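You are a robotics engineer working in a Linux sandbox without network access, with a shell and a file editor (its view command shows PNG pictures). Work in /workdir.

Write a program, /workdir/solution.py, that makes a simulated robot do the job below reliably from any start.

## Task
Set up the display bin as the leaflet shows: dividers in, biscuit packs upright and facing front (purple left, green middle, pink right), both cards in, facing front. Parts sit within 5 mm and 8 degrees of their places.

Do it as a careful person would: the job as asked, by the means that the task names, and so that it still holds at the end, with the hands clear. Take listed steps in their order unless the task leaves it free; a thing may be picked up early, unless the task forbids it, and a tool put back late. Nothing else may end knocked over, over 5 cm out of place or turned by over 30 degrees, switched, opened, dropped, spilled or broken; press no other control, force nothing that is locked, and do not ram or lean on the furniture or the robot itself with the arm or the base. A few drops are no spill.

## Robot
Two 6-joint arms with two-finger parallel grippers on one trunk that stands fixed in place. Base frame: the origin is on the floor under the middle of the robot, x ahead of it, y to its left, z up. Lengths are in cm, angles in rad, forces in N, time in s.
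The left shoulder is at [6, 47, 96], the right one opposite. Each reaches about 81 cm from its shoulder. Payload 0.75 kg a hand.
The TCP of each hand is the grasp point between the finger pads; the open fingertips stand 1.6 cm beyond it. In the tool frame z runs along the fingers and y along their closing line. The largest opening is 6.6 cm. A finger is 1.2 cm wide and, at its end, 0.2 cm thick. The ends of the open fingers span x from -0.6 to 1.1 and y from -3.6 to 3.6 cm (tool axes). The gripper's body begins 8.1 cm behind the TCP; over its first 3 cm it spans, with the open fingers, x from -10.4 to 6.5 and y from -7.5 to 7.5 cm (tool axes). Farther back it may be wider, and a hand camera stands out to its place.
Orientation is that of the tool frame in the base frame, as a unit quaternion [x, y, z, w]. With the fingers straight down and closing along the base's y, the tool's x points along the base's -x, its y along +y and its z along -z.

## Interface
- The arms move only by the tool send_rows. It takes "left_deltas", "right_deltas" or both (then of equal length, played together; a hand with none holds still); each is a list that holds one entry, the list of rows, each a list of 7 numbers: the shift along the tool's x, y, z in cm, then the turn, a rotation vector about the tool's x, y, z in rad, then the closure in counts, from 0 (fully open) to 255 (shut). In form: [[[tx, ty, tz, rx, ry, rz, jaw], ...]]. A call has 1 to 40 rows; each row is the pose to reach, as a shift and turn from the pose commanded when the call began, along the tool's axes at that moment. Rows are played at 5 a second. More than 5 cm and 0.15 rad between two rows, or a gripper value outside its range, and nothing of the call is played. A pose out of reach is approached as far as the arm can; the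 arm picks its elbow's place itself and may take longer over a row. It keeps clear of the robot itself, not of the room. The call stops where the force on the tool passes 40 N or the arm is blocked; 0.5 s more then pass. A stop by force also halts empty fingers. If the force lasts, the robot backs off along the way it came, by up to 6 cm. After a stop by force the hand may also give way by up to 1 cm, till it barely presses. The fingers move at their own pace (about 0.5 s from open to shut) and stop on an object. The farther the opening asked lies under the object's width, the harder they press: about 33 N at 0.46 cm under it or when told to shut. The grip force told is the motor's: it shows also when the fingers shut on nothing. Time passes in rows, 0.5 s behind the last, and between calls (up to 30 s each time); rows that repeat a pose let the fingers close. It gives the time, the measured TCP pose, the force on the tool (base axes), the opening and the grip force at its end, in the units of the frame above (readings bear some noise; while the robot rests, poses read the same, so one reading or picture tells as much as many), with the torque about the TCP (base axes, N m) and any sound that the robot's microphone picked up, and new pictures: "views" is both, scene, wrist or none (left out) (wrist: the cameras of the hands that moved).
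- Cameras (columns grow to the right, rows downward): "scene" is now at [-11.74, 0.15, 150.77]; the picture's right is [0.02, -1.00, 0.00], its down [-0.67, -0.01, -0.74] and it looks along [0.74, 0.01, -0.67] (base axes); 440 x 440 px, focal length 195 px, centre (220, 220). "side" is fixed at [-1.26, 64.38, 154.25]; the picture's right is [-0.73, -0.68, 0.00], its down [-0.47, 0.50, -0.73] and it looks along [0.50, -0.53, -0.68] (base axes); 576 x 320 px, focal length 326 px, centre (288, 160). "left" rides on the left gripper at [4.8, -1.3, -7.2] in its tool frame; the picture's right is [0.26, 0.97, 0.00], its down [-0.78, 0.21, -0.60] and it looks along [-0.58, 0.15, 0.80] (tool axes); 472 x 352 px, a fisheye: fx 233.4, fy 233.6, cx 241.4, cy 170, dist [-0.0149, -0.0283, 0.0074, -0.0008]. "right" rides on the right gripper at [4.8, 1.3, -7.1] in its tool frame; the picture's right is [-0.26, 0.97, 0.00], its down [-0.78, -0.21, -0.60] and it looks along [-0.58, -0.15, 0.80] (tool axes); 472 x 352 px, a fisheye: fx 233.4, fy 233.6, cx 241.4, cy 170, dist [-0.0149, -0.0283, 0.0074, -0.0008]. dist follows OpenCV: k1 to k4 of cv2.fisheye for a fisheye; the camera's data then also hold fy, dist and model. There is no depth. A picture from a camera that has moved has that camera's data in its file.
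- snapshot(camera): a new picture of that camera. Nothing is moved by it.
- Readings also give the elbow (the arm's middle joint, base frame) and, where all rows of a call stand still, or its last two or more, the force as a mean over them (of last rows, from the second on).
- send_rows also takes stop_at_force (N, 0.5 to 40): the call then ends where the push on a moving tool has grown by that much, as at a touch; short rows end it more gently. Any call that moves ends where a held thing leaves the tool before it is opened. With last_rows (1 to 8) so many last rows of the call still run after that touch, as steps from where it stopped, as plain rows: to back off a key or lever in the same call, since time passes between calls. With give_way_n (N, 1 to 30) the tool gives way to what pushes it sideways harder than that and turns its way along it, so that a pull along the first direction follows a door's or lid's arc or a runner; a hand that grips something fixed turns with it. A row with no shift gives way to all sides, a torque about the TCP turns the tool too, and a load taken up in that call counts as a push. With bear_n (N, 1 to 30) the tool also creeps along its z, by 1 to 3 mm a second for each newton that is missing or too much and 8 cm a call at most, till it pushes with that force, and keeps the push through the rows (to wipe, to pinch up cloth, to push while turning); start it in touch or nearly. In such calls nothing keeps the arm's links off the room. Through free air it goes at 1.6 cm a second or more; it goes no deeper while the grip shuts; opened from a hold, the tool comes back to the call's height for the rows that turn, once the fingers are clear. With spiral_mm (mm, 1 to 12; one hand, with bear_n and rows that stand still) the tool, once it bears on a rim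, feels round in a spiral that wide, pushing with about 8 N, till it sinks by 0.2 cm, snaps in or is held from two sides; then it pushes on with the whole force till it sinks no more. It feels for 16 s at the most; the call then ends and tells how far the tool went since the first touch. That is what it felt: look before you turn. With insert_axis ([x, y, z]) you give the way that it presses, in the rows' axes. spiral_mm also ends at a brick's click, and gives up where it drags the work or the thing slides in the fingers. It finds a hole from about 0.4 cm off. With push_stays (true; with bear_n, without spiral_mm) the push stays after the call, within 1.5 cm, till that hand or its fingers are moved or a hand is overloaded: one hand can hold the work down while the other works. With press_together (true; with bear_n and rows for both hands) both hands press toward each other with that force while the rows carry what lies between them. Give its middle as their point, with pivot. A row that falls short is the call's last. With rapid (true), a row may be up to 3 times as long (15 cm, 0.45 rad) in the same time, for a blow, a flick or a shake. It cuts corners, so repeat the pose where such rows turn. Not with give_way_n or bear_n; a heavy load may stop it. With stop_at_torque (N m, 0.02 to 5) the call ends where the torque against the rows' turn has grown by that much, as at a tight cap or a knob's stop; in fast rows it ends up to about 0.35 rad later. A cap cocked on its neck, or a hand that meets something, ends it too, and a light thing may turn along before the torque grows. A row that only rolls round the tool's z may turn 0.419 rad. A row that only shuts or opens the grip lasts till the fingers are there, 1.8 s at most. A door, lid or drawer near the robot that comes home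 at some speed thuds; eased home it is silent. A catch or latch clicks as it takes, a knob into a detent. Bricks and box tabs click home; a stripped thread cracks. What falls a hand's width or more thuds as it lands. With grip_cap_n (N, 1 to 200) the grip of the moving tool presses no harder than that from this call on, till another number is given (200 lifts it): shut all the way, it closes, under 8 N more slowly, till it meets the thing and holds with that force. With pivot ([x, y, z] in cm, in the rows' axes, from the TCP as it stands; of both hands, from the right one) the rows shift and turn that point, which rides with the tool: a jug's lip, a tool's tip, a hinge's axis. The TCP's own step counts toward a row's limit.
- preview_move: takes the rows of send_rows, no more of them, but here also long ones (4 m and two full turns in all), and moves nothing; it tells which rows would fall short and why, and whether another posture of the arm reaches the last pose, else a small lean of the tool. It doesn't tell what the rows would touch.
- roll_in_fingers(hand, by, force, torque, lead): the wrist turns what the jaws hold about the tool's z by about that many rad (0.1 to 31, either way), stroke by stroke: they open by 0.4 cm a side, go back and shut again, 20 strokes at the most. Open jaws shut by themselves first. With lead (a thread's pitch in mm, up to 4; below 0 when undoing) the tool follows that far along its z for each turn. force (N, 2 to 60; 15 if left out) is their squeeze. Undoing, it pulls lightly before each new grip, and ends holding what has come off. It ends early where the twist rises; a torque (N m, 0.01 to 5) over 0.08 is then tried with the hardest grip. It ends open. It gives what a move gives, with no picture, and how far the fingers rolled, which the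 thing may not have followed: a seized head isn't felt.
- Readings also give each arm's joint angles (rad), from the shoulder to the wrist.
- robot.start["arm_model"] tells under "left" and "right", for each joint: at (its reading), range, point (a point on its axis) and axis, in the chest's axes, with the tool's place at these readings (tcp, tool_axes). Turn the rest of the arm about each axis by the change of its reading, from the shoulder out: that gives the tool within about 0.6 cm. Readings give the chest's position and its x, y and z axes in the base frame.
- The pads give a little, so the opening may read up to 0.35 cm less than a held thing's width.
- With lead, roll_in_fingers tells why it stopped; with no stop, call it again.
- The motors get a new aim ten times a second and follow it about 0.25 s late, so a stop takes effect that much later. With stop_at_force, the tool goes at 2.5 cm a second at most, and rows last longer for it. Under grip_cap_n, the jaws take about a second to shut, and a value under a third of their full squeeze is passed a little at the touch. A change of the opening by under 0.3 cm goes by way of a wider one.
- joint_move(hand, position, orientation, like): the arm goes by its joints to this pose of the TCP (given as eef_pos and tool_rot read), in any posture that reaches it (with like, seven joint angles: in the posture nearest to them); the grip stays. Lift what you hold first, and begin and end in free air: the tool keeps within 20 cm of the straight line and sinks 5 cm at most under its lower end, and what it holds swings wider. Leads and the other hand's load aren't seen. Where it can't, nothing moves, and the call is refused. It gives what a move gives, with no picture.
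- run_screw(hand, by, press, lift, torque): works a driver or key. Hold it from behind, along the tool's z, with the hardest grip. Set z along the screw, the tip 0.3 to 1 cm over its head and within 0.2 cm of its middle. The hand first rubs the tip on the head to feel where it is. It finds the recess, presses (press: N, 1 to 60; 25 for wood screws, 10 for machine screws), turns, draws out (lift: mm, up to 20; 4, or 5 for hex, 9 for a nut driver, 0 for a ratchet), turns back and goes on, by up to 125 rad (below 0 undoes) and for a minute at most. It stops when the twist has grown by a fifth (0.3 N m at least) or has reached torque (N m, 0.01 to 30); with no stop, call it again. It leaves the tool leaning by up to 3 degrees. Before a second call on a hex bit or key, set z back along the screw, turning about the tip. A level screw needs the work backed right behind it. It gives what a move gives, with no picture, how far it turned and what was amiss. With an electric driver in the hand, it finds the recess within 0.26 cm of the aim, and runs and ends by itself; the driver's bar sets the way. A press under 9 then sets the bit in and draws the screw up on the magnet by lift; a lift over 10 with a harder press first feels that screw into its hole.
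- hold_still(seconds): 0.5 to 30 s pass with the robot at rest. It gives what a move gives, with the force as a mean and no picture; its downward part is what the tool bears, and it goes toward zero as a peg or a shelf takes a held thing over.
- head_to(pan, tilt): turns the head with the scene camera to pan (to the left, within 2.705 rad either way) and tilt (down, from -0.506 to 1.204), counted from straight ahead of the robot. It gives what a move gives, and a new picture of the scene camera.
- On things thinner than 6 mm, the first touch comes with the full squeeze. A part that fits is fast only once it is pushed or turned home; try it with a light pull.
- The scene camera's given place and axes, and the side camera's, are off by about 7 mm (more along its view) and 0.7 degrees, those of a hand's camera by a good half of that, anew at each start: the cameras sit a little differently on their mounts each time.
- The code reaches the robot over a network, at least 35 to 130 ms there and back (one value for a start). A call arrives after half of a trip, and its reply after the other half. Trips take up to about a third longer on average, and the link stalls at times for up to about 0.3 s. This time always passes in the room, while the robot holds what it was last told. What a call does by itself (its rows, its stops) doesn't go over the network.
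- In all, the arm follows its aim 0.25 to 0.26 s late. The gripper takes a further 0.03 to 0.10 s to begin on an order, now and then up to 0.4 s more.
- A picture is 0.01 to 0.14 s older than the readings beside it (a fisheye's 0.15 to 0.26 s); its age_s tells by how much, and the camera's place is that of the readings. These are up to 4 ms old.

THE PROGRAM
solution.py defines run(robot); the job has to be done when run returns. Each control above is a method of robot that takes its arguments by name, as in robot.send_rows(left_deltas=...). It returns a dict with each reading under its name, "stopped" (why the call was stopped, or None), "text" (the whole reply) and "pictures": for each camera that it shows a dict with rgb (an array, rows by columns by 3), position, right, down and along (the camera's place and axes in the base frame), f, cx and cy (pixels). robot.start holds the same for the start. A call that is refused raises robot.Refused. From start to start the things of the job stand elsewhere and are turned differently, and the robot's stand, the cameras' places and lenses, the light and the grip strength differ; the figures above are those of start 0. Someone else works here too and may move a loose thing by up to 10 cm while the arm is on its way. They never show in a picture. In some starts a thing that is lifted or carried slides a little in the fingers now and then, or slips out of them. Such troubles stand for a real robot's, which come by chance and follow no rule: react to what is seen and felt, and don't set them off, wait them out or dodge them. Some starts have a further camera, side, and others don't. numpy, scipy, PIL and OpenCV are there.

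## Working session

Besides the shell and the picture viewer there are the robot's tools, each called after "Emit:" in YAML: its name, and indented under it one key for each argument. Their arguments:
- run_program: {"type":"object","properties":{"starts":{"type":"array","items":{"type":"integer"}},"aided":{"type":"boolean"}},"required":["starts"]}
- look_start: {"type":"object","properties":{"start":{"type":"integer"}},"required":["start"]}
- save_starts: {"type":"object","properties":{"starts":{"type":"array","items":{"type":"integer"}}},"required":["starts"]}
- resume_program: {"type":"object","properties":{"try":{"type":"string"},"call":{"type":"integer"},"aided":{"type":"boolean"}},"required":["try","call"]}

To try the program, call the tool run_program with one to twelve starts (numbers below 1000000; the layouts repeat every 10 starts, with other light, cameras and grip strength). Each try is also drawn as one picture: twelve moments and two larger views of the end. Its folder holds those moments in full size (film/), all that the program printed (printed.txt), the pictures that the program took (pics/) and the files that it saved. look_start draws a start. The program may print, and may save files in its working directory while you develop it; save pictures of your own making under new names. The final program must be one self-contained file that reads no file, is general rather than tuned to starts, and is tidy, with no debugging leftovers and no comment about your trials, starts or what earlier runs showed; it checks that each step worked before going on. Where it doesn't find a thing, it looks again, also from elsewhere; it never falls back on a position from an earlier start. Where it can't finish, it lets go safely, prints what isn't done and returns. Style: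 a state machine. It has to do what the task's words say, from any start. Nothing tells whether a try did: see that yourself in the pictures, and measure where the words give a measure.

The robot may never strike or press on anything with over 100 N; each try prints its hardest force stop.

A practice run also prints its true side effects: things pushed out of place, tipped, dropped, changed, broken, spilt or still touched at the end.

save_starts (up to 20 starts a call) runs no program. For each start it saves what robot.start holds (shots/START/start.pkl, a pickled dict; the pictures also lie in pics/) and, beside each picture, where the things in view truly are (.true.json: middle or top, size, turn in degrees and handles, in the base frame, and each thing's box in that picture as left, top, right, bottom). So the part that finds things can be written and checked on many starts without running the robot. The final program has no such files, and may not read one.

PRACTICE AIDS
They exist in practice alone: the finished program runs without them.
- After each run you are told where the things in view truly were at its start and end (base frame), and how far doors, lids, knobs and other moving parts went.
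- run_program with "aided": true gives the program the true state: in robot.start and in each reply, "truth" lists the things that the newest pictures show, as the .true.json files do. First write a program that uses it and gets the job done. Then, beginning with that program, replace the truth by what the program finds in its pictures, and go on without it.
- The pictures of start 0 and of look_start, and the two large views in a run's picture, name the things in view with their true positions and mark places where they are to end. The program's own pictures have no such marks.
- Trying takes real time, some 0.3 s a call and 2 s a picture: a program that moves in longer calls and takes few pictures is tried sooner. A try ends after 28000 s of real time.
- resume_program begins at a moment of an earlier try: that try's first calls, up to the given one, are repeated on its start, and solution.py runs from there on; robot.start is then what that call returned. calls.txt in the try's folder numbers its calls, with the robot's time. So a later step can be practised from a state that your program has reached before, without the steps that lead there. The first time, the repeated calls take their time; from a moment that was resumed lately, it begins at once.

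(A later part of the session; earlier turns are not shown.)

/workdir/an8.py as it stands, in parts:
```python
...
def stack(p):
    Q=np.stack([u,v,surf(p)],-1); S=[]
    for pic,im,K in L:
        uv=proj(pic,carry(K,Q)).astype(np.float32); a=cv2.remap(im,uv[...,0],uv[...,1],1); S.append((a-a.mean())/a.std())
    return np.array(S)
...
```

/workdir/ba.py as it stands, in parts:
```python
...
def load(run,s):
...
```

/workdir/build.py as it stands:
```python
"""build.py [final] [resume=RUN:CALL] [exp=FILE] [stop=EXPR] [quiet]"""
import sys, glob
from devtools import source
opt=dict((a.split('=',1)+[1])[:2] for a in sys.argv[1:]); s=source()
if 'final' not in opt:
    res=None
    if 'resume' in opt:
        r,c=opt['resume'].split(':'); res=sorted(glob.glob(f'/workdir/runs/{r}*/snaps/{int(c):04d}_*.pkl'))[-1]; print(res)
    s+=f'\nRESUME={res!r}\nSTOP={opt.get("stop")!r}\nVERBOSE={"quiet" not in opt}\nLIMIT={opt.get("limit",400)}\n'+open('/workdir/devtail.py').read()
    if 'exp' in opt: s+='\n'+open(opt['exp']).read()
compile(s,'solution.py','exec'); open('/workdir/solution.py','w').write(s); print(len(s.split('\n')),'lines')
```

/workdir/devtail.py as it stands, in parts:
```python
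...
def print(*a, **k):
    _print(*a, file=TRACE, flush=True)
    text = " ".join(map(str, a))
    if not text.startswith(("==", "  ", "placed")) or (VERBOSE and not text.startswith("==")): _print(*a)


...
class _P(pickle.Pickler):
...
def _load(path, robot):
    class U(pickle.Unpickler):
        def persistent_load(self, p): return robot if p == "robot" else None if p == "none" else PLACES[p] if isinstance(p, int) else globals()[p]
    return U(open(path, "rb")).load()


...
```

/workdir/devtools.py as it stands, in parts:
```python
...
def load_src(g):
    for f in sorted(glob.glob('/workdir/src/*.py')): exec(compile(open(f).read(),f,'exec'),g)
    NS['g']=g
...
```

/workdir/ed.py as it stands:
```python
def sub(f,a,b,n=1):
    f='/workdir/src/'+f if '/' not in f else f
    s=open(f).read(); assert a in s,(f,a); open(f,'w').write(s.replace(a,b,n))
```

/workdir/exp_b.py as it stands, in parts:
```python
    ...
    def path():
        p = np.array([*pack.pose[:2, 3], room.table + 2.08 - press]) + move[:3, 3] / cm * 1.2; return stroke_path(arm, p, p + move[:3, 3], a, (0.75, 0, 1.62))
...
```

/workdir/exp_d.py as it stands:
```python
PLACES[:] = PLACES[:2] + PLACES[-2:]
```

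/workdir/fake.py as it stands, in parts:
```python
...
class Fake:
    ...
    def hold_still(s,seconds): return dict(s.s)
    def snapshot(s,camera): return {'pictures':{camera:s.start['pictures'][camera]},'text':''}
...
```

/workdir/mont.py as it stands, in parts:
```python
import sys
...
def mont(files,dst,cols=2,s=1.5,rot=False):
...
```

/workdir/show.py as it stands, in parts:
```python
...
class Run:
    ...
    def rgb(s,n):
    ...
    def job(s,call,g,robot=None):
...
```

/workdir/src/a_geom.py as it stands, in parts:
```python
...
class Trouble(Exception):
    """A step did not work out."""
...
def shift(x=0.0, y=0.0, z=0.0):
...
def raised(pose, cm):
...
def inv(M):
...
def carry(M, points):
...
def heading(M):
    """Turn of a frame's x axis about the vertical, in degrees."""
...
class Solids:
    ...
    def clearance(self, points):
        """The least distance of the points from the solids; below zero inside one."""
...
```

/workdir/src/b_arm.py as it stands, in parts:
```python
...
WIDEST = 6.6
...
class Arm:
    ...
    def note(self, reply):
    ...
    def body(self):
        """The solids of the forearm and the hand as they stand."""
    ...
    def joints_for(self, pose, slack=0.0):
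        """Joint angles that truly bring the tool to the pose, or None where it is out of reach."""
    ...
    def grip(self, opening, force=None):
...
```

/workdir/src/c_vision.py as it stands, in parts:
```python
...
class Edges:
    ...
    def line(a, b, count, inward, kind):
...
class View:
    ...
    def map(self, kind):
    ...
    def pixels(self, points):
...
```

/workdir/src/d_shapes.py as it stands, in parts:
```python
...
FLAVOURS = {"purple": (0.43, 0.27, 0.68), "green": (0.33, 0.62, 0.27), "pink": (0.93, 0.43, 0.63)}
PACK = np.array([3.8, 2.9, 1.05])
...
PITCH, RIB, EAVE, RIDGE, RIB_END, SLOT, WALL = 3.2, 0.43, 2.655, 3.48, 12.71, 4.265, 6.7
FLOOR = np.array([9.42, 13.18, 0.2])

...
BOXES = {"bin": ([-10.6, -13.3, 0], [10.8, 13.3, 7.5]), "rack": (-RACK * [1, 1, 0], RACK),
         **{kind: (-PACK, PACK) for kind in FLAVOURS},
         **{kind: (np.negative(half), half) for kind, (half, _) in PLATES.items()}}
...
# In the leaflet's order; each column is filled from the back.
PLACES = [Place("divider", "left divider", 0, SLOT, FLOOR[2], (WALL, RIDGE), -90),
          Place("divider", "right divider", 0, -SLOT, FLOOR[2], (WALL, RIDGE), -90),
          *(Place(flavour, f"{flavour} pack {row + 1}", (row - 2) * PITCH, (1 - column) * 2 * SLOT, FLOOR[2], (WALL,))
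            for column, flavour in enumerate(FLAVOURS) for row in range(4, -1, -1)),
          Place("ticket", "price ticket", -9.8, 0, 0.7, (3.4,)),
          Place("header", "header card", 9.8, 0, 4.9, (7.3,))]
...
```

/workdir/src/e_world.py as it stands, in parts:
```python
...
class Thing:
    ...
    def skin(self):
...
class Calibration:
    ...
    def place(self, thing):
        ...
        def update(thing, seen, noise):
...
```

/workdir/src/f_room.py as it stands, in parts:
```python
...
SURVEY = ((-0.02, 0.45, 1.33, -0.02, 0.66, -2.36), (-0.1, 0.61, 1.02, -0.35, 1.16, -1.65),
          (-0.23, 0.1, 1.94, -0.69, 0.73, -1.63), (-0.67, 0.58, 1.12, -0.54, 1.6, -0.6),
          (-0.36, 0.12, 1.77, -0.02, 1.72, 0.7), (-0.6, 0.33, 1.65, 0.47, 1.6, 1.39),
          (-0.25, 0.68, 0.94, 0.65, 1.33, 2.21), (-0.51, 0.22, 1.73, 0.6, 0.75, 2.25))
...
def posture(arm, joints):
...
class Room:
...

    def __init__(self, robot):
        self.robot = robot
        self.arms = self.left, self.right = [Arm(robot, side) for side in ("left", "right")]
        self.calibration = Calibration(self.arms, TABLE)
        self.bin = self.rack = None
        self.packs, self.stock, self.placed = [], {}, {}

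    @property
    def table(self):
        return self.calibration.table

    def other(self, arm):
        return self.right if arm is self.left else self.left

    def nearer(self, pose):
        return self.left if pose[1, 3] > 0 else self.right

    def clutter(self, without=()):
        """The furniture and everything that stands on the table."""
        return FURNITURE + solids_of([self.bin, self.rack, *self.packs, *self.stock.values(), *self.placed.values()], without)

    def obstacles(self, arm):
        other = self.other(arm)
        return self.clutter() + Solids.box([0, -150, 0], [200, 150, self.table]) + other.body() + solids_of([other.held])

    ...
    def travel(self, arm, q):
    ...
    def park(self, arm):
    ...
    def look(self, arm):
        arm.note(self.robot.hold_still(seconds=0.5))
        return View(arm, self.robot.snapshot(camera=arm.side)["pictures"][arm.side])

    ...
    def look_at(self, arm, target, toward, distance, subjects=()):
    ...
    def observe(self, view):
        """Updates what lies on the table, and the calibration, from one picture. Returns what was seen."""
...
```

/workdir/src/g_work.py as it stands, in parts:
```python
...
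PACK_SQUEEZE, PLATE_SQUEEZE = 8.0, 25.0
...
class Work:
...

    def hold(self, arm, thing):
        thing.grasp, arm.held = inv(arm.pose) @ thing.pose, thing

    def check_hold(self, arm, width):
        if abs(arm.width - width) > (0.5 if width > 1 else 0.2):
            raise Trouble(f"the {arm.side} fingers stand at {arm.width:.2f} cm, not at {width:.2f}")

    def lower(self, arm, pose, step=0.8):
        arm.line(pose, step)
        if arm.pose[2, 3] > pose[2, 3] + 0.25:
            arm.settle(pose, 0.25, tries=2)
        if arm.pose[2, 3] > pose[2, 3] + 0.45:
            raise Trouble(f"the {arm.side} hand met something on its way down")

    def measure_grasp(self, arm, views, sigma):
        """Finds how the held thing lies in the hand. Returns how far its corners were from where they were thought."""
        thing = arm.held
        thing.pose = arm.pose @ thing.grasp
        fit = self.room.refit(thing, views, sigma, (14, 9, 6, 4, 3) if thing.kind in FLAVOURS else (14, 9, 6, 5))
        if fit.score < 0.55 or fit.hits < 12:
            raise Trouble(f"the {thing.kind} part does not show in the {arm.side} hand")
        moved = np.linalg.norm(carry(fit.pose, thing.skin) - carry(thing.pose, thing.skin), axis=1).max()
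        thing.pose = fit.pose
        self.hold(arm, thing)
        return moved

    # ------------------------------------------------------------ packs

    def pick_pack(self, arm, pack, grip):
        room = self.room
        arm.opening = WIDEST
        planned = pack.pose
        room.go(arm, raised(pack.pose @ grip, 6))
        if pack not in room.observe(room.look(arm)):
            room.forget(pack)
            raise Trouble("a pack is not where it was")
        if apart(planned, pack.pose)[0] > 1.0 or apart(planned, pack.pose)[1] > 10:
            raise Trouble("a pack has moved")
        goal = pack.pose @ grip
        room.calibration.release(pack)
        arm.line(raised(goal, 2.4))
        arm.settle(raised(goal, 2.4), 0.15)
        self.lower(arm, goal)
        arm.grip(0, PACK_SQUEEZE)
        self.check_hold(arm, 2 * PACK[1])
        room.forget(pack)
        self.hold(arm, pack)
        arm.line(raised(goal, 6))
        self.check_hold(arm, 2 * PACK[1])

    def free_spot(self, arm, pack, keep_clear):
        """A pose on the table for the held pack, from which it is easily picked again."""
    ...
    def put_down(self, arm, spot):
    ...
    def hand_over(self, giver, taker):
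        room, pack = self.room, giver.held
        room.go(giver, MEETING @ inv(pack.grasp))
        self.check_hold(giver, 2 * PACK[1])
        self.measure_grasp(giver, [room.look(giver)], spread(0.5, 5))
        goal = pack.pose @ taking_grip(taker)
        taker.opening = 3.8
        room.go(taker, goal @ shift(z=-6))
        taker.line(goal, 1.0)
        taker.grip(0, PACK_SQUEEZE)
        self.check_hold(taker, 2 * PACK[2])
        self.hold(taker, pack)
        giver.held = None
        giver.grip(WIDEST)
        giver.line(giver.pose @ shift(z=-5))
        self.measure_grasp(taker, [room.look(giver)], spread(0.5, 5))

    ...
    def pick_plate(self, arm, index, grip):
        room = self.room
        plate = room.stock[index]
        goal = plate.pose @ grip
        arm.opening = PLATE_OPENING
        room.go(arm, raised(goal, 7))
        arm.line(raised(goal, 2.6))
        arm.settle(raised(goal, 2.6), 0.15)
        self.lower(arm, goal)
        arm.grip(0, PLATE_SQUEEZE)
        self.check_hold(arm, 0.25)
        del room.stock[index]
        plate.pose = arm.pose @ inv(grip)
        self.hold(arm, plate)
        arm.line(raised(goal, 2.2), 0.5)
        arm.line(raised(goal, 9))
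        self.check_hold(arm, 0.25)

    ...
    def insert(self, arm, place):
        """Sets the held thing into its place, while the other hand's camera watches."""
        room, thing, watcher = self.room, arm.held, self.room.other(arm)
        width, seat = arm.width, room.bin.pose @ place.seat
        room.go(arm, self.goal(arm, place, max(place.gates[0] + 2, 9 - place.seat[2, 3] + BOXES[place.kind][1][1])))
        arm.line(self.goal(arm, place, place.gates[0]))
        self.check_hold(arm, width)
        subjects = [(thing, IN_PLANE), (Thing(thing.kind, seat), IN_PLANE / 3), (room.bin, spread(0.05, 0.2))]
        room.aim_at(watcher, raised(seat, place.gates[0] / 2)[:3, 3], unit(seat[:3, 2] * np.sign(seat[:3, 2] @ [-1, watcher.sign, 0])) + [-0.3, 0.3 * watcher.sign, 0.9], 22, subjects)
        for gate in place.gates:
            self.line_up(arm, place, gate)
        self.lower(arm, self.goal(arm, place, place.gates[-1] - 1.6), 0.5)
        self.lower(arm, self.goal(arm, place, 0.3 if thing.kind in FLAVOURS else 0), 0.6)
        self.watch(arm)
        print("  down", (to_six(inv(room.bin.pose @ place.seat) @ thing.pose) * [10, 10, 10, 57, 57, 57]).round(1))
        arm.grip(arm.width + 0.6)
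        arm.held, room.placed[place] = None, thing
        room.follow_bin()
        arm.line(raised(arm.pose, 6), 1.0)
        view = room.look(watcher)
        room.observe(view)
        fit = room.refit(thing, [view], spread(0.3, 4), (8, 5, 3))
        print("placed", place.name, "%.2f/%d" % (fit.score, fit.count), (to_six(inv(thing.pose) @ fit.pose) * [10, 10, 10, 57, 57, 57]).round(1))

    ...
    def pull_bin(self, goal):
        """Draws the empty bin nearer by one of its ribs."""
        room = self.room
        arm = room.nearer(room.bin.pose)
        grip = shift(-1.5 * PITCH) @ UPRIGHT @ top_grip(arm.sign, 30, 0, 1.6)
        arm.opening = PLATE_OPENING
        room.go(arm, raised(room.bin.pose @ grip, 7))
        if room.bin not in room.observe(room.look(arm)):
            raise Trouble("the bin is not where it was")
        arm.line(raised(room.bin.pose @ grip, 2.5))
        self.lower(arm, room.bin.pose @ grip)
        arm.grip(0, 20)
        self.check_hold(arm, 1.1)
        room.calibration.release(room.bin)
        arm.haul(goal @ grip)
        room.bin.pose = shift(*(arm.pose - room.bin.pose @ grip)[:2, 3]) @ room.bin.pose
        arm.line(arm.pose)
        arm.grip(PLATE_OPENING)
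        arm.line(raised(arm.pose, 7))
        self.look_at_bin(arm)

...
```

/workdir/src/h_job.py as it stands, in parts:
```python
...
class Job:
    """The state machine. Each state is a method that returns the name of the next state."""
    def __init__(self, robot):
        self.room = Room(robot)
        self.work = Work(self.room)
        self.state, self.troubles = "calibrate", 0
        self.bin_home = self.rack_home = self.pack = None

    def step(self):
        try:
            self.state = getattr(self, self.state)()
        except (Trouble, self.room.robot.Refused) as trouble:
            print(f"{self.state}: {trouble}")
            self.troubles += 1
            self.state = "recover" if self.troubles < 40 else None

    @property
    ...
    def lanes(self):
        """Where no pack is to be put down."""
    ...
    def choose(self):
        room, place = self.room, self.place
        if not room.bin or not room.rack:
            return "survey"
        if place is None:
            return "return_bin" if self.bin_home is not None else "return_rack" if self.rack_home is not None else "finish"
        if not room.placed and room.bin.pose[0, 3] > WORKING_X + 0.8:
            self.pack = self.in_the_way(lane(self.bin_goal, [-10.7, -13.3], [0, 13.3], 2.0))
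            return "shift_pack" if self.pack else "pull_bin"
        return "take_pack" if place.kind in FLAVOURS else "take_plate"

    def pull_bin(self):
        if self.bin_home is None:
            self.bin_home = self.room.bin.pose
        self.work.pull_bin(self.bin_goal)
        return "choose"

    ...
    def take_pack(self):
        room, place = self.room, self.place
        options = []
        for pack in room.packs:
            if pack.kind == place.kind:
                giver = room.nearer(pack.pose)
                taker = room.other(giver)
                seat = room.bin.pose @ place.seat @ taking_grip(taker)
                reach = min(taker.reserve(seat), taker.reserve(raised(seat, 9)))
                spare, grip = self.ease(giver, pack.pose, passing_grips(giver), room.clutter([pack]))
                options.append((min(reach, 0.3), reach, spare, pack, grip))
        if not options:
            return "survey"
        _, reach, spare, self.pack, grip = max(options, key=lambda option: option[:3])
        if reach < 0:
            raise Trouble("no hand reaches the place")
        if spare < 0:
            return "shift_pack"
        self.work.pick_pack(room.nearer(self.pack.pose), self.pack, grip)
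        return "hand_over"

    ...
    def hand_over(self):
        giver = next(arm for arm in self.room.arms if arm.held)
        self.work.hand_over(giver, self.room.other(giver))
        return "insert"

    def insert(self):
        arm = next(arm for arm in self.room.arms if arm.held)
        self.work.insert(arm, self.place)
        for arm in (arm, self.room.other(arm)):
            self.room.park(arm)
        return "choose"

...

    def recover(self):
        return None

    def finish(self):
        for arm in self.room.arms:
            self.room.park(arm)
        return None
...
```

```bash
cd /workdir; cat > /tmp/e.py <<'EOF'
import sys,re; sys.path.insert(0,'/workdir')
from ed import sub
sub('g_work.py','''    def hold(self, arm, thing):
        thing.grasp, arm.held = inv(arm.pose) @ thing.pose, thing

    def check_hold(self, arm, width):
        if abs(arm.width - width) > (0.5 if width > 1 else 0.2):
            raise Trouble(f"the {arm.side} fingers stand at {arm.width:.2f} cm, not at {width:.2f}")
''','''    def hold(self, arm, thing):
        thing.grasp, arm.held = inv(arm.pose) @ thing.pose, thing

    def fits(self, arm, width):
        return abs(arm.width - width) < (0.5 if width > 1 else 0.2)

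    def close(self, arm, width, force):
        arm.grip(0, force)
        if not self.fits(arm, width):
            raise Trouble(f"the {arm.side} fingers shut to {arm.width:.2f} cm, not to {width:.2f}")

    def check_hold(self, arm):
        if not self.fits(arm, arm.held.width):
            raise Trouble(f"the {arm.side} hand has lost its hold, the fingers stand at {arm.width:.2f} cm")

    def get_clear(self, arm):
        """Lets go of anything that is not meant to be held, and draws the hand back into free air."""
        room = self.room
        arm.note(room.robot.hold_still(seconds=0.5))
        if arm.held and not self.fits(arm, arm.held.width):
            arm.held = None
        if not arm.held and arm.opening < arm.width - 0.1:
            arm.grip(min(arm.width + 0.8, WIDEST))
        obstacles = room.obstacles(arm)
        if obstacles.clearance(arm.skin(arm.q)) < 1.0:
            arm.goal = arm.q
            near_other = room.other(arm).body().clearance(arm.skin(arm.q)) < 2.0 and not arm.held
            ways = [arm.pose @ shift(z=-5)] * near_other + [raised(arm.pose, 8), arm.pose @ shift(z=-6), raised(arm.pose, 4)]
            way = next((way for way in ways if arm.joints_for(way, 0.04) is not None), None)
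            if way is not None:
                arm.line(way, 1.0)
''')
s=open('/workdir/src/g_work.py').read()
s=s.replace('''        arm.grip(0, PACK_SQUEEZE)
        self.check_hold(arm, 2 * PACK[1])
''','''        self.close(arm, 2 * PACK[1], PACK_SQUEEZE)
''').replace('''        taker.grip(0, PACK_SQUEEZE)
        self.check_hold(taker, 2 * PACK[2])
''','''        self.close(taker, 2 * PACK[2], PACK_SQUEEZE)
''').replace('''        arm.grip(0, PLATE_SQUEEZE)
        self.check_hold(arm, 0.25)
''','''        self.close(arm, 0.25, PLATE_SQUEEZE)
''').replace('''        arm.grip(0, 20)
        self.check_hold(arm, 1.1)
''','''        self.close(arm, 1.1, 20)
''')
s=re.sub(r'self\.check_hold\((arm|giver), [^\n]*\)',r'self.check_hold(\1)',s)
s=s.replace('width, seat = arm.width, room.bin.pose @ place.seat','seat = room.bin.pose @ place.seat')
s=s.replace('''        thing.pose = arm.pose @ thing.grasp
        fit = self''','''        arm.note(self.room.robot.hold_still(seconds=0.5)) if views[0].arm is not arm and False else None
        self.check_hold(arm)
        fit = self''').replace('''        arm.note(self.room.robot.hold_still(seconds=0.5)) if views[0].arm is not arm and False else None
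''','')
open('/workdir/src/g_work.py','w').write(s)
sub('e_world.py','''    @property
    def solids(self):''','''    @property
    def width(self):
        """The thing's size along the closing line of the hand that holds it."""
        return 2 * BOXES[self.kind][1][np.abs(self.grasp[1, :3]).argmax()]

    @property
    def solids(self):''')
sub('f_room.py','''        arm.note(self.robot.hold_still(seconds=0.5))
        return View''','''        reply = self.robot.hold_still(seconds=0.5)
        for each in self.arms:
            each.note(reply)
        return View''')
sub('f_room.py','''    def other(self, arm):''','''    @property
    def holder(self):
        return next((arm for arm in self.arms if arm.held), None)

    def missing(self, kind):
        """How many parts of a kind are not accounted for."""
        known = [*self.packs, *self.stock.values(), *self.placed.values(), self.left.held, self.right.held]
        return max(0, sum(place.kind == kind for place in PLACES) - sum(thing.kind == kind for thing in known if thing))

    def other(self, arm):''')
sub('h_job.py','''        self.state, self.troubles = "calibrate", 0
        self.bin_home = self.rack_home = self.pack = None

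    def step(self):
        try:
            self.state = getattr(self, self.state)()
        except (Trouble, self.room.robot.Refused) as trouble:
            print(f"{self.state}: {trouble}")
            self.troubles += 1
            self.state = "recover" if self.troubles < 40 else None
''','''        self.state, self.troubles, self.given_up = "calibrate", 0, 0
        self.bin_home = self.rack_home = self.pack = self.lead = None

    def step(self):
        try:
            self.state = getattr(self, self.state)()
        except (Trouble, self.room.robot.Refused) as trouble:
            print(f"{self.state}: {trouble}")
            self.troubles += 1
            self.state = "recover" if self.troubles < 6 else None
''')
sub('h_job.py','''        if place is None:
''','''        if room.holder:
            return "hand_over" if room.holder.held.width > 2 * PACK[2] else "insert"
        if sum(map(room.missing, FLAVOURS)) > self.given_up:
            return "search"
        if place is None:
''')
sub('h_job.py','''    def pull_bin(self):''','''    def search(self):
        """Looks for missing packs, first around the last lead and then over the whole table."""
        room = self.room

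        def views():
            if self.lead is not None:
                arm = room.nearer(self.lead)
                for side in (0.4, -0.3):
                    yield room.look_at(arm, [*self.lead[:2, 3], room.table], (-0.6, side * arm.sign, 1), 28)
            for arm in sorted(room.arms, key=lambda arm: self.lead is None or arm is not room.nearer(self.lead)):
                for joints in SURVEY:
                    room.travel(arm, posture(arm, joints))
                    yield room.look(arm)
                room.park(arm)

        for view in views():
            room.observe(view)
            if sum(map(room.missing, FLAVOURS)) <= self.given_up:
                break
        self.given_up = sum(map(room.missing, FLAVOURS))
        return "choose"

    def pull_bin(self):''')
sub('h_job.py','''        if not options:
            return "survey"
''','''        if not options:
            self.given_up = 0
            raise Trouble(f"no {place.kind} pack is to be seen")
''')
sub('h_job.py','''        giver = next(arm for arm in self.room.arms if arm.held)
''','''        giver = self.room.holder
        if giver.held.kind != self.place.kind:
            self.work.put_down(giver, self.work.free_spot(giver, giver.held, self.lanes()))
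            return "choose"
''')
sub('h_job.py','''        arm = next(arm for arm in self.room.arms if arm.held)
''','''        arm = self.room.holder
''')
sub('h_job.py','''    def recover(self):
        return None
''','''    def recover(self):
        self.lead = self.pack.pose if self.pack else None
        for arm in sorted(self.room.arms, key=lambda arm: arm.held is not None):
            self.work.get_clear(arm)
        return "choose"
''')
EOF
python /tmp/e.py; python build.py exp=exp_d.py limit=300 resume=021_start2:191
```

```text
/workdir/runs/021_start2/snaps/0191_insert.pkl
2095 lines
```

Emit:
resume_program:
  try: "021_start2"
  call: 191

```text
start 2: the program ran to its end; ended at 374 s after 58 calls; force stops 0; side effects: none; picture: runs/022_start2/film.png
truly, at the start (base frame, cm): bin divider middle [74.1, -34.7, 77.6], turned -62.0 degrees; bin divider middle [76.8, -33.3, 77.6], turned -62.0 degrees; price ticket middle [71.3, -36.2, 77.0], turned -62.0 degrees; header card middle [79.5, -31.9, 78.2], turned -62.0 degrees; blueberry biscuit pack middle [55.3, -44.6, 75.0], turned -111.0 degrees; blueberry biscuit pack middle [37.5, 21.7, 75.0], turned -108.0 degrees; blueberry biscuit pack middle [70.6, 33.8, 75.0], turned -66.0 degrees; blueberry biscuit pack middle [44.4, -31.9, 75.0], turned -126.0 degrees; blueberry biscuit pack middle [54.1, 21.6, 75.0], turned -116.0 degrees; matcha biscuit pack middle [54.1, -32.3, 75.0], turned -86.0 degrees; matcha biscuit pack middle [53.1, 32.3, 75.0], turned -8.0 degrees; matcha biscuit pack middle [45.4, -47.0, 75.0], turned -69.0 degrees; matcha biscuit pack middle [53.4, 48.6, 75.0], turned -85.0 degrees; matcha biscuit pack middle [62.5, 49.3, 75.0], turned -83.0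 degrees; strawberry biscuit pack middle [43.9, 31.8, 75.0], turned -84.0 degrees; strawberry biscuit pack middle [45.7, -20.1, 75.0], turned -98.0 degrees
truly, at the end (base frame, cm): bin divider middle [42.2, 4.6, 77.5], turned -177.0 degrees; bin divider middle [67.1, -37.6, 77.6], turned -110.0 degrees; price ticket middle [61.2, -35.4, 77.0], turned -110.0 degrees; header card middle [69.3, -38.4, 78.2], turned -110.0 degrees; blueberry biscuit pack middle [35.4, -49.8, 75.0], turned 120.0 degrees; blueberry biscuit pack middle [37.5, 21.7, 75.0], turned -108.0 degrees; blueberry biscuit pack middle [70.6, 33.8, 75.0], turned -66.0 degrees; blueberry biscuit pack middle [44.4, -31.9, 75.0], turned -126.0 degrees; blueberry biscuit pack middle [54.1, 21.6, 75.0], turned -116.0 degrees; matcha biscuit pack middle [35.0, -28.0, 75.0], turned -29.0 degrees; matcha biscuit pack middle [53.1, 32.3, 75.0], turned -8.0 degrees; matcha biscuit pack middle [45.4, -47.0, 75.0], turned -69.0 degrees; matcha biscuit pack middle [53.4, 48.6, 75.0], turned -85.0 degrees; matcha biscuit pack middle [62.5, 49.3, 75.0], turned -83.0 degrees; strawberry biscuit pack middle [43.9, 31.8, 75.0], turned -84.0 degrees; strawberry biscuit pack middle [45.7, -20.1, 75.0], turned -98.0 degrees
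  off [ 1.13 -0.39 -1.83  1.13  0.07 -1.52]
  off [ 1.12 -3.55 -0.99  1.12 -2.89 -1.79]
  off [-0.09 -0.67 -1.71 -0.09 -0.64 -0.98]
  off [ 0.04  0.18  0.03  0.04  0.14 -0.58]
  off [ 0.62 -1.11 -0.4   0.61  0.44 -1.02]
  down [-1.   2.8  0.6  0.   0.2 -0.3]
placed left divider 0.97/50 [-0.6  2.8 -0.2 -0.6  1.1 -0.4]
Traceback (most recent call last):
  File "solution.py", line 2085, in run
    job.step()
    ~~~~~~~~^^
  File "solution.py", line 1701, in step
    self.state = getattr(self, self.state)()
                 ~~~~~~~~~~~~~~~~~~~~~~~~~^^
  File "solution.py", line 1781, in choose
    if sum(map(room.missing, FLAVOURS)) > self.given_up:
                                          ^^^^^^^^^^^^^
AttributeError: 'Job' object has no attribute 'given_up'

  table 74.12 offsets [array([-0.1, -0.1,  0.3, -1.6, -2.1, -1.8]), array([-0.5,  0.2, -0.7,  0.2,  1.8, -3.1])]
   bin [42.58 -0.04] 2.0
   rack [ 65.12 -37.4 ] -19.6
   15 packs: gr 53.9 48.0 -86 c2; pu 54.4 21.1 -117 c2; pu 71.0 33.1 -67 c2; gr 63.1 48.7 -84 c2; pi 64.6 22.0 -87 c2; pu 37.8 21.4 -108 c2; gr 53.5 31.8 -8 c2; pi 42.0 48.5 -88 c2; pi 44.3 31.4 -84 c2; pi 45.7 -20.4 -98 c2; pu 44.3 -32.2 -127 c2; pi 54.5 -19.6 -87 c2; gr 45.2 -47.3 -70 c2; gr 34.9 -28.2 -30 c2; pu 35.2 -50.0 120 c2
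calls 249 pictures 13 robot time 373.7 real 52 cpu 6
```

```bash
cd /workdir; cat > /tmp/e.py <<'EOF'
import sys,re; sys.path.insert(0,'/workdir')
from ed import sub
sub('/workdir/devtail.py','''    return U(open(path, "rb")).load()
''','''    count, job = U(open(path, "rb")).load()
    keep, globals()["Room"] = Room, lambda r: job.room
    for k, v in vars(Job(robot)).items(): vars(job).setdefault(k, v)
    globals()["Room"] = keep
    job.troubles = 0
    return count, job
''')
s=open('/workdir/src/d_shapes.py').read()
s=s.replace('SLOT, FLOOR[2], (WALL','SLOT, SEAT, (WALL').replace('FLOOR = np.array([9.42, 13.18, 0.2])','FLOOR, SEAT = np.array([9.42, 13.18, 0.2]), 0.4')
open('/workdir/src/d_shapes.py','w').write(s)
EOF
python /tmp/e.py; grep -n "SEAT" src/*.py | cut -c1-140; ls runs/022_start2/snaps; python build.py exp=exp_d.py limit=300 resume=021_start2:191
```

```text
src/d_shapes.py:15:FLOOR, SEAT = np.array([9.42, 13.18, 0.2]), 0.4
src/d_shapes.py:177:PLACES = [Place("divider", "left divider", 0, SLOT, SEAT, (WALL, RIDGE), -90),
src/d_shapes.py:178:          Place("divider", "right divider", 0, -SLOT, SEAT, (WALL, RIDGE), -90),
src/d_shapes.py:179:          *(Place(flavour, f"{flavour} pack {row + 1}", (row - 2) * PITCH, (1 - column) * 2 * SLOT, SEAT, (WALL,))
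0191_insert.pkl
0249_choose.pkl
/workdir/runs/021_start2/snaps/0191_insert.pkl
2100 lines
```

Emit:
resume_program:
  try: "021_start2"
  call: 191

```text
start 2: the program ran to its end; ended at 643 s after 214 calls; force stops 0; side effects: none; picture: runs/023_start2/film.png
truly, at the start (base frame, cm): bin divider middle [74.1, -34.7, 77.6], turned -62.0 degrees; bin divider middle [76.8, -33.3, 77.6], turned -62.0 degrees; price ticket middle [71.3, -36.2, 77.0], turned -62.0 degrees; header card middle [79.5, -31.9, 78.2], turned -62.0 degrees; blueberry biscuit pack middle [55.3, -44.6, 75.0], turned -111.0 degrees; blueberry biscuit pack middle [37.5, 21.7, 75.0], turned -108.0 degrees; blueberry biscuit pack middle [70.6, 33.8, 75.0], turned -66.0 degrees; blueberry biscuit pack middle [44.4, -31.9, 75.0], turned -126.0 degrees; blueberry biscuit pack middle [54.1, 21.6, 75.0], turned -116.0 degrees; matcha biscuit pack middle [54.1, -32.3, 75.0], turned -86.0 degrees; matcha biscuit pack middle [53.1, 32.3, 75.0], turned -8.0 degrees; matcha biscuit pack middle [45.4, -47.0, 75.0], turned -69.0 degrees; matcha biscuit pack middle [53.4, 48.6, 75.0], turned -85.0 degrees; matcha biscuit pack middle [62.5, 49.3, 75.0], turned -83.0 degrees; strawberry biscuit pack middle [43.9, 31.8, 75.0], turned -84.0 degrees; strawberry biscuit pack middle [45.7, -20.1, 75.0], turned -98.0 degrees
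truly, at the end (base frame, cm): bin divider middle [50.9, 4.6, 77.5], turned -178.0 degrees; bin divider middle [51.2, -3.8, 77.5], turned -178.0 degrees; price ticket middle [41.2, 0.0, 77.1], turned -88.0 degrees; header card middle [61.4, 0.6, 82.7], turned -88.0 degrees; blueberry biscuit pack middle [35.4, -49.8, 75.0], turned 120.0 degrees; blueberry biscuit pack middle [37.5, 21.7, 75.0], turned -108.0 degrees; blueberry biscuit pack middle [70.6, 33.8, 75.0], turned -66.0 degrees; blueberry biscuit pack middle [44.4, -31.9, 75.0], turned -126.0 degrees; blueberry biscuit pack middle [54.1, 21.6, 75.0], turned -116.0 degrees; matcha biscuit pack middle [35.0, -28.0, 75.0], turned -29.0 degrees; matcha biscuit pack middle [53.1, 32.3, 75.0], turned -8.0 degrees; matcha biscuit pack middle [45.4, -47.0, 75.0], turned -69.0 degrees; matcha biscuit pack middle [53.4, 48.6, 75.0], turned -85.0 degrees; matcha biscuit pack middle [62.5, 49.3, 75.0], turned -83.0 degrees; strawberry biscuit pack middle [43.9, 31.8, 75.0], turned -84.0 degrees; strawberry biscuit pack middle [45.7, -20.1, 75.0], turned -98.0 degrees
  off [ 0.38  1.36 -0.68  0.38  1.23 -0.08]
  off [-0.08 -1.14 -0.79 -0.08 -0.81 -0.98]
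  down [-1.1  1.  -0.7  0.2 -0.1 -0.2]
placed left divider 0.96/49 [-0.6  1.2 -0.2 -0.6  0.3 -0.3]
  off [2.17 2.6  0.08 2.17 3.18 0.93]
  off [0.19 0.92 1.2  0.19 0.67 0.71]
  off [-0.75  1.26  0.52 -0.75  1.12  0.56]
  down [ 0.4  2.2  0.2  0.2  0.  -0.1]
placed right divider 0.85/71 [ 1.   1.5  0.7  2.4  1.1 -0.9]
  off [-1.64 -2.61  1.04 -1.64 -2.12  1.36]
  down [-0.6 -8.1  0.7 -0.3  0.   0. ]
placed price ticket 0.49/50 [ 0.2  0.8 -0.6  0.1 -0.1  0.1]
  off [1.63 0.82 0.93 1.63 0.51 0.27]
  down [ 0.3  1.8 -2.2  0.6  0.1  0.4]
placed header card 0.72/82 [ 0.1  2.3 -1.6  1.  -0.4  0. ]
  table 74.17 offsets [array([-0.1, -0.1,  0.2, -1.6, -2.2, -2.1]), array([-0.5,  0.2, -0.7,  0.3,  1.8, -3.1])]
   bin [54.49  0.03] 1.1
   rack [ 74.66 -36.14] 29.2
   15 packs: gr 54.0 48.0 -86 c2; pu 54.5 21.1 -117 c2; pu 71.1 33.1 -67 c2; gr 63.1 48.7 -84 c2; pi 64.6 22.0 -87 c2; pu 37.8 21.4 -108 c2; gr 53.5 31.8 -8 c2; pi 42.0 48.5 -88 c2; pi 44.3 31.4 -84 c2; pi 45.7 -20.5 -98 c2; pu 44.3 -32.2 -127 c2; pi 54.5 -19.6 -87 c2; gr 45.2 -47.3 -70 c2; gr 34.9 -28.2 -30 c2; pu 35.2 -50.0 120 c2
calls 405 pictures 37 robot time 643.1 real 230 cpu 23
```

```bash
cd /workdir; grep -v off runs/023_start2/trace.txt | cut -c1-60 | tr '\n' ';'; python show.py 023_start2 a 3 1.3 275-400 >/dev/null; python - <<'EOF'
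import sys; sys.path.insert(0,'/workdir')
from show import *
r=Run('023_start2'); print([ (n,v['side'][0]) for n,v in r.views.items()])
EOF
```

```text
== 191 insert t=0;  down [-1.1  1.  -0.7  0.2 -0.1 -0.2];placed left divider 0.96/49 [-0.6  1.2 -0.2 -0.6  0.3 -0.3];== 226 choose t=356;== 226 take_plate t=356;== 236 insert t=372;  down [ 0.4  2.2  0.2  0.2  0.  -0.1];placed right divider 0.85/71 [ 1.   1.5  0.7  2.4  1.1 -0.9];== 277 choose t=425;== 277 take_plate t=425;== 287 insert t=440;  down [-0.6 -8.1  0.7 -0.3  0.   0. ];placed price ticket 0.49/50 [ 0.2  0.8 -0.6  0.1 -0.1  0.1];== 309 choose t=478;== 309 take_plate t=478;== 318 insert t=492;  down [ 0.3  1.8 -2.2  0.6  0.1  0.4];placed header card 0.72/82 [ 0.1  2.3 -1.6  1.  -0.4  0. ];== 345 choose t=539;== 345 return_bin t=539;== 368 choose t=577;== 368 return_rack t=577;== 376 choose t=595;== 376 return_rack t=595;== 384 choose t=608;== 384 return_rack t=608;== 392 choose t=620;== 392 return_rack t=620;== 400 choose t=632;== 400 return_rack t=632;== 403 choose t=636;== 403 finish t=636;   bin [54.49  0.03] 1.1;   rack [ 74.66 -36.14] 29.2;   15 packs: gr 54.0 48.0 -86 c2; pu 54.5 21.1 -117 c2; pu 7;calls 405 pictures 37 robot time 643.1 real 230 cpu 23;[(202, 'l'), (204, 'r'), (212, 'l'), (214, 'r'), (218, 'l'), (220, 'r'), (224, 'l'), (229, 'r'), (245, 'l'), (247, 'r'), (253, 'l'), (255, 'r'), (263, 'l'), (265, 'r'), (269, 'l'), (271, 'r'), (275, 'l'), (280, 'r'), (295, 'l'), (297, 'r'), (301, 'l'), (303, 'r'), (307, 'l'), (312, 'r'), (330, 'l'), (332, 'r'), (336, 'l'), (338, 'r'), (342, 'l'), (348, 'l'), (361, 'l'), (366, 'l'), (371, 'r'), (379, 'r'), (387, 'r'), (395, 'r'), (403, 'r')]
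```

View /workdir/runs/023_start2/film.png

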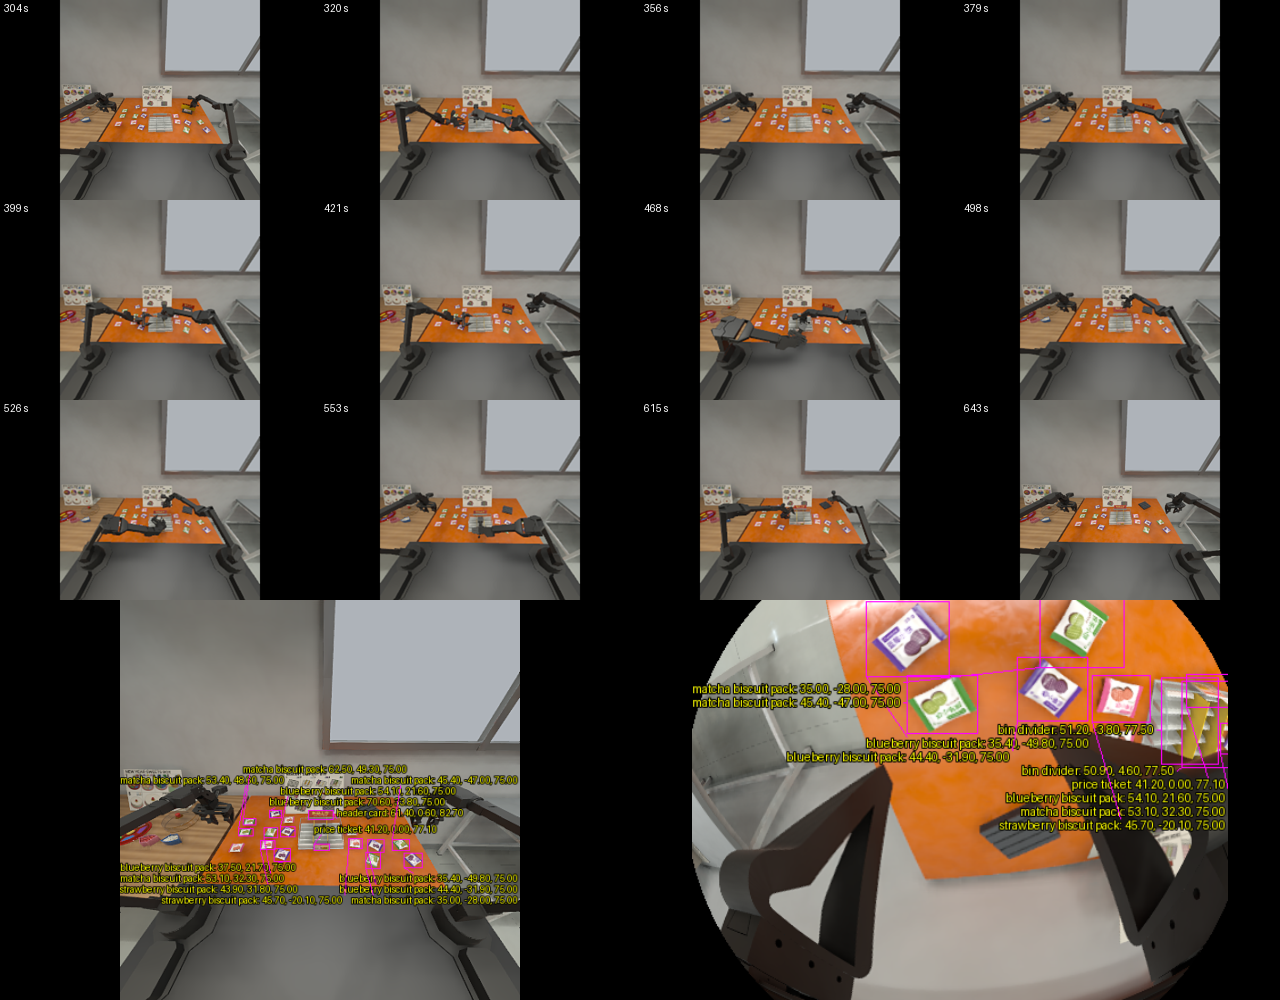

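```bash
cd /workdir; python show.py 023_start2 a 3 1.15 295 297 301 307 330 332 342 361 366
```

```text
[295, 297, 301, 307, 330, 332, 342, 361, 366]
```

View /workdir/v/a.png

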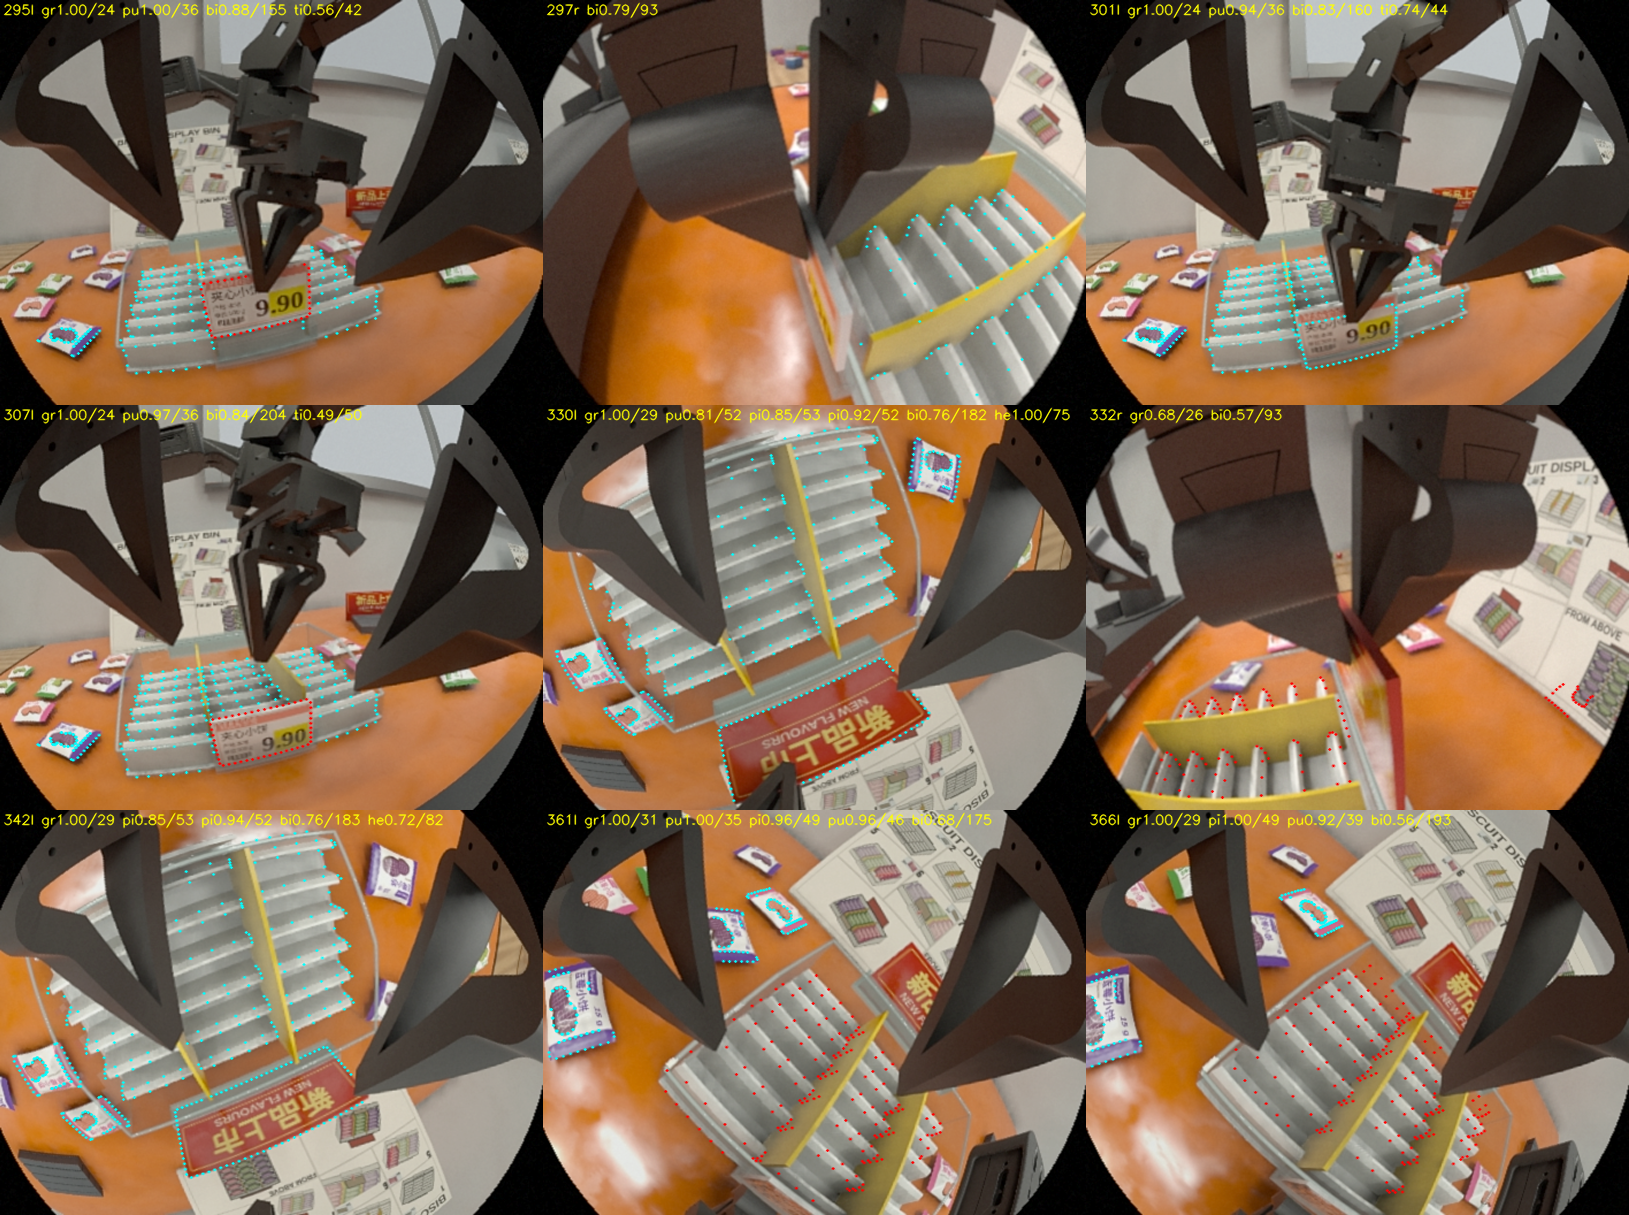

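```bash
cd /workdir; cat > t13.py <<'EOF'
from show import *
g={}; load_src(g); globals().update({k:v for k,v in g.items() if k[0]!='_'})
r=Run('023_start2'); job=r.job(345,g); print('home',job.bin_home[:3,3],heading(job.bin_home),'rack home',job.rack_home[:3,3],heading(job.rack_home))
for n in (348,361,366):
    for f in sorted([f for f in r.log['fits'] if f['n']==n and f['kind']=='bin'],key=lambda f:-f['hits'])[:3]: print(n,f['pose'][:3,3],'%.1f'%heading(f['pose']),'%.2f'%f['score'],f['count'])
ims=[]
for n,kind,S in ((295,'ticket',70),(307,'ticket',70)):
    V=r.view(n,g); f=[f for f in r.log['fits'] if f['n']==n and f['kind']==kind][-1]; V.pose=f['camera']
    x,y=np.meshgrid(np.arange(-5,5,1/S),-np.arange(-3.3,3.3,1/S)); P=np.stack([x,y,0*x+.15],-1)
    im=cv2.remap(r.rgb(n),V.pixels(carry(f['pose'],P)).astype(np.float32),None,cv2.INTER_CUBIC); im=(255*(im/255.)**.7).astype(np.uint8)
    for a in range(-5,6):
        for b in range(-3,4): cv2.circle(im,(int((a+5)*S),int((3.3-b)*S)),2,(0,0,255),-1)
    cv2.rectangle(im,(int(.75*S),int(.8*S)),(int(9.25*S),int(5.8*S)),(0,255,0),1); ims.append(im)
mont(ims,'/workdir/v/a.png',2,1)
EOF
python t13.py
```

```text
home [52.   -0.54 74.15] -0.4749153105267442 rack home [ 75.18 -34.72  74.17] 28.63932678119149
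348 [42.54 -0.02 74.13] 2.0 0.79 174
361 [50.11  0.01 74.13] 0.9 0.68 175
361 [53.4  -0.01 74.03] 0.7 0.57 194
361 [50.09  0.49 74.13] 0.9 0.55 182
366 [54.53  0.01 74.04] 1.1 0.56 193
366 [51.26  0.53 74.09] 1.4 0.52 177
366 [54.46  0.85 74.07] 1.0 0.42 204
```

View /workdir/v/a.png

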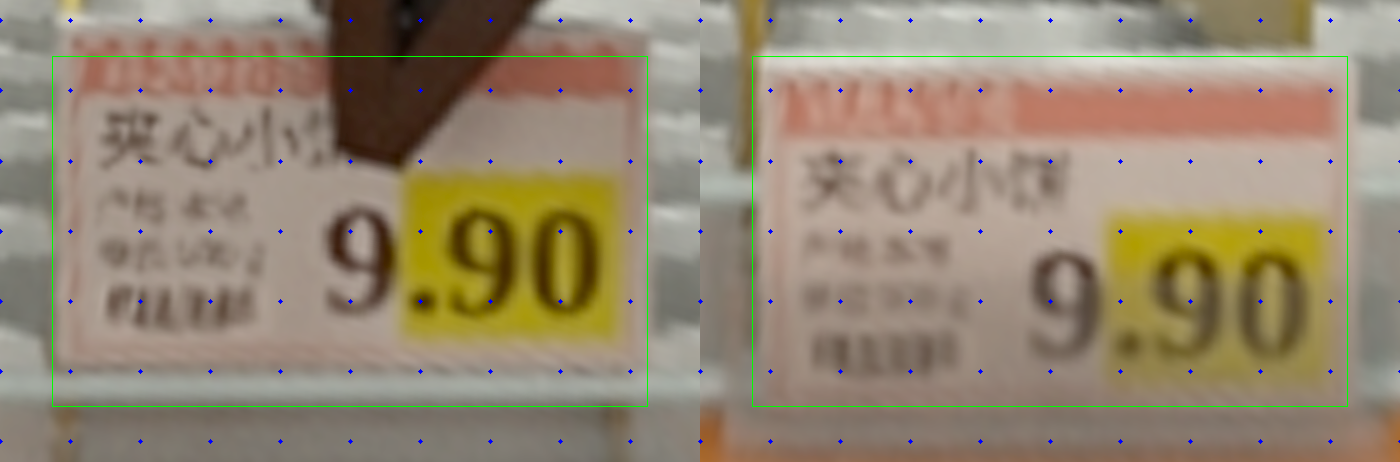

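```bash
cd /workdir; cat > exp_e.py <<'EOF'
def tell(job):
    T = job.room.robot.snapshot(camera="scene").get("truth")
    T = T if isinstance(T, list) else sum((v if isinstance(v, list) else v.get("things", []) for v in T.values()), [])
    for t in T:
        if "pack" not in t["name"]: print({k: v for k, v in t.items() if k != "box"})
def experiment(job):
    room = job.room
    tell(job)
    b = room.bin.pose
    for tgt, tw, d in (([9.8, 8, 6], (0, 1, 0.25), 14), ([9.8, 7, 6], (0, 0.5, 1), 13), ([-9.8, 4, 2], (0, 1, 0.6), 14)):
        try:
            v = room.look_at(room.left, carry(b, tgt), tw, d); room.observe(v); print(v.number, carry(inv(room.bin.pose), v.eye))
        except Trouble as e: print(e)
EOF
python build.py exp=exp_e.py resume=023_start2:345; head -3 runs/023_start2/calls.txt; tail -2 runs/023_start2/calls.txt
```

```text
/workdir/runs/023_start2/snaps/0345_return_bin.pkl
2112 lines
1 0.8 s joint_move
2 4.2 s send_rows
3 4.9 s joint_move
404 639.5 s send_rows
405 643.1 s send_rows
```

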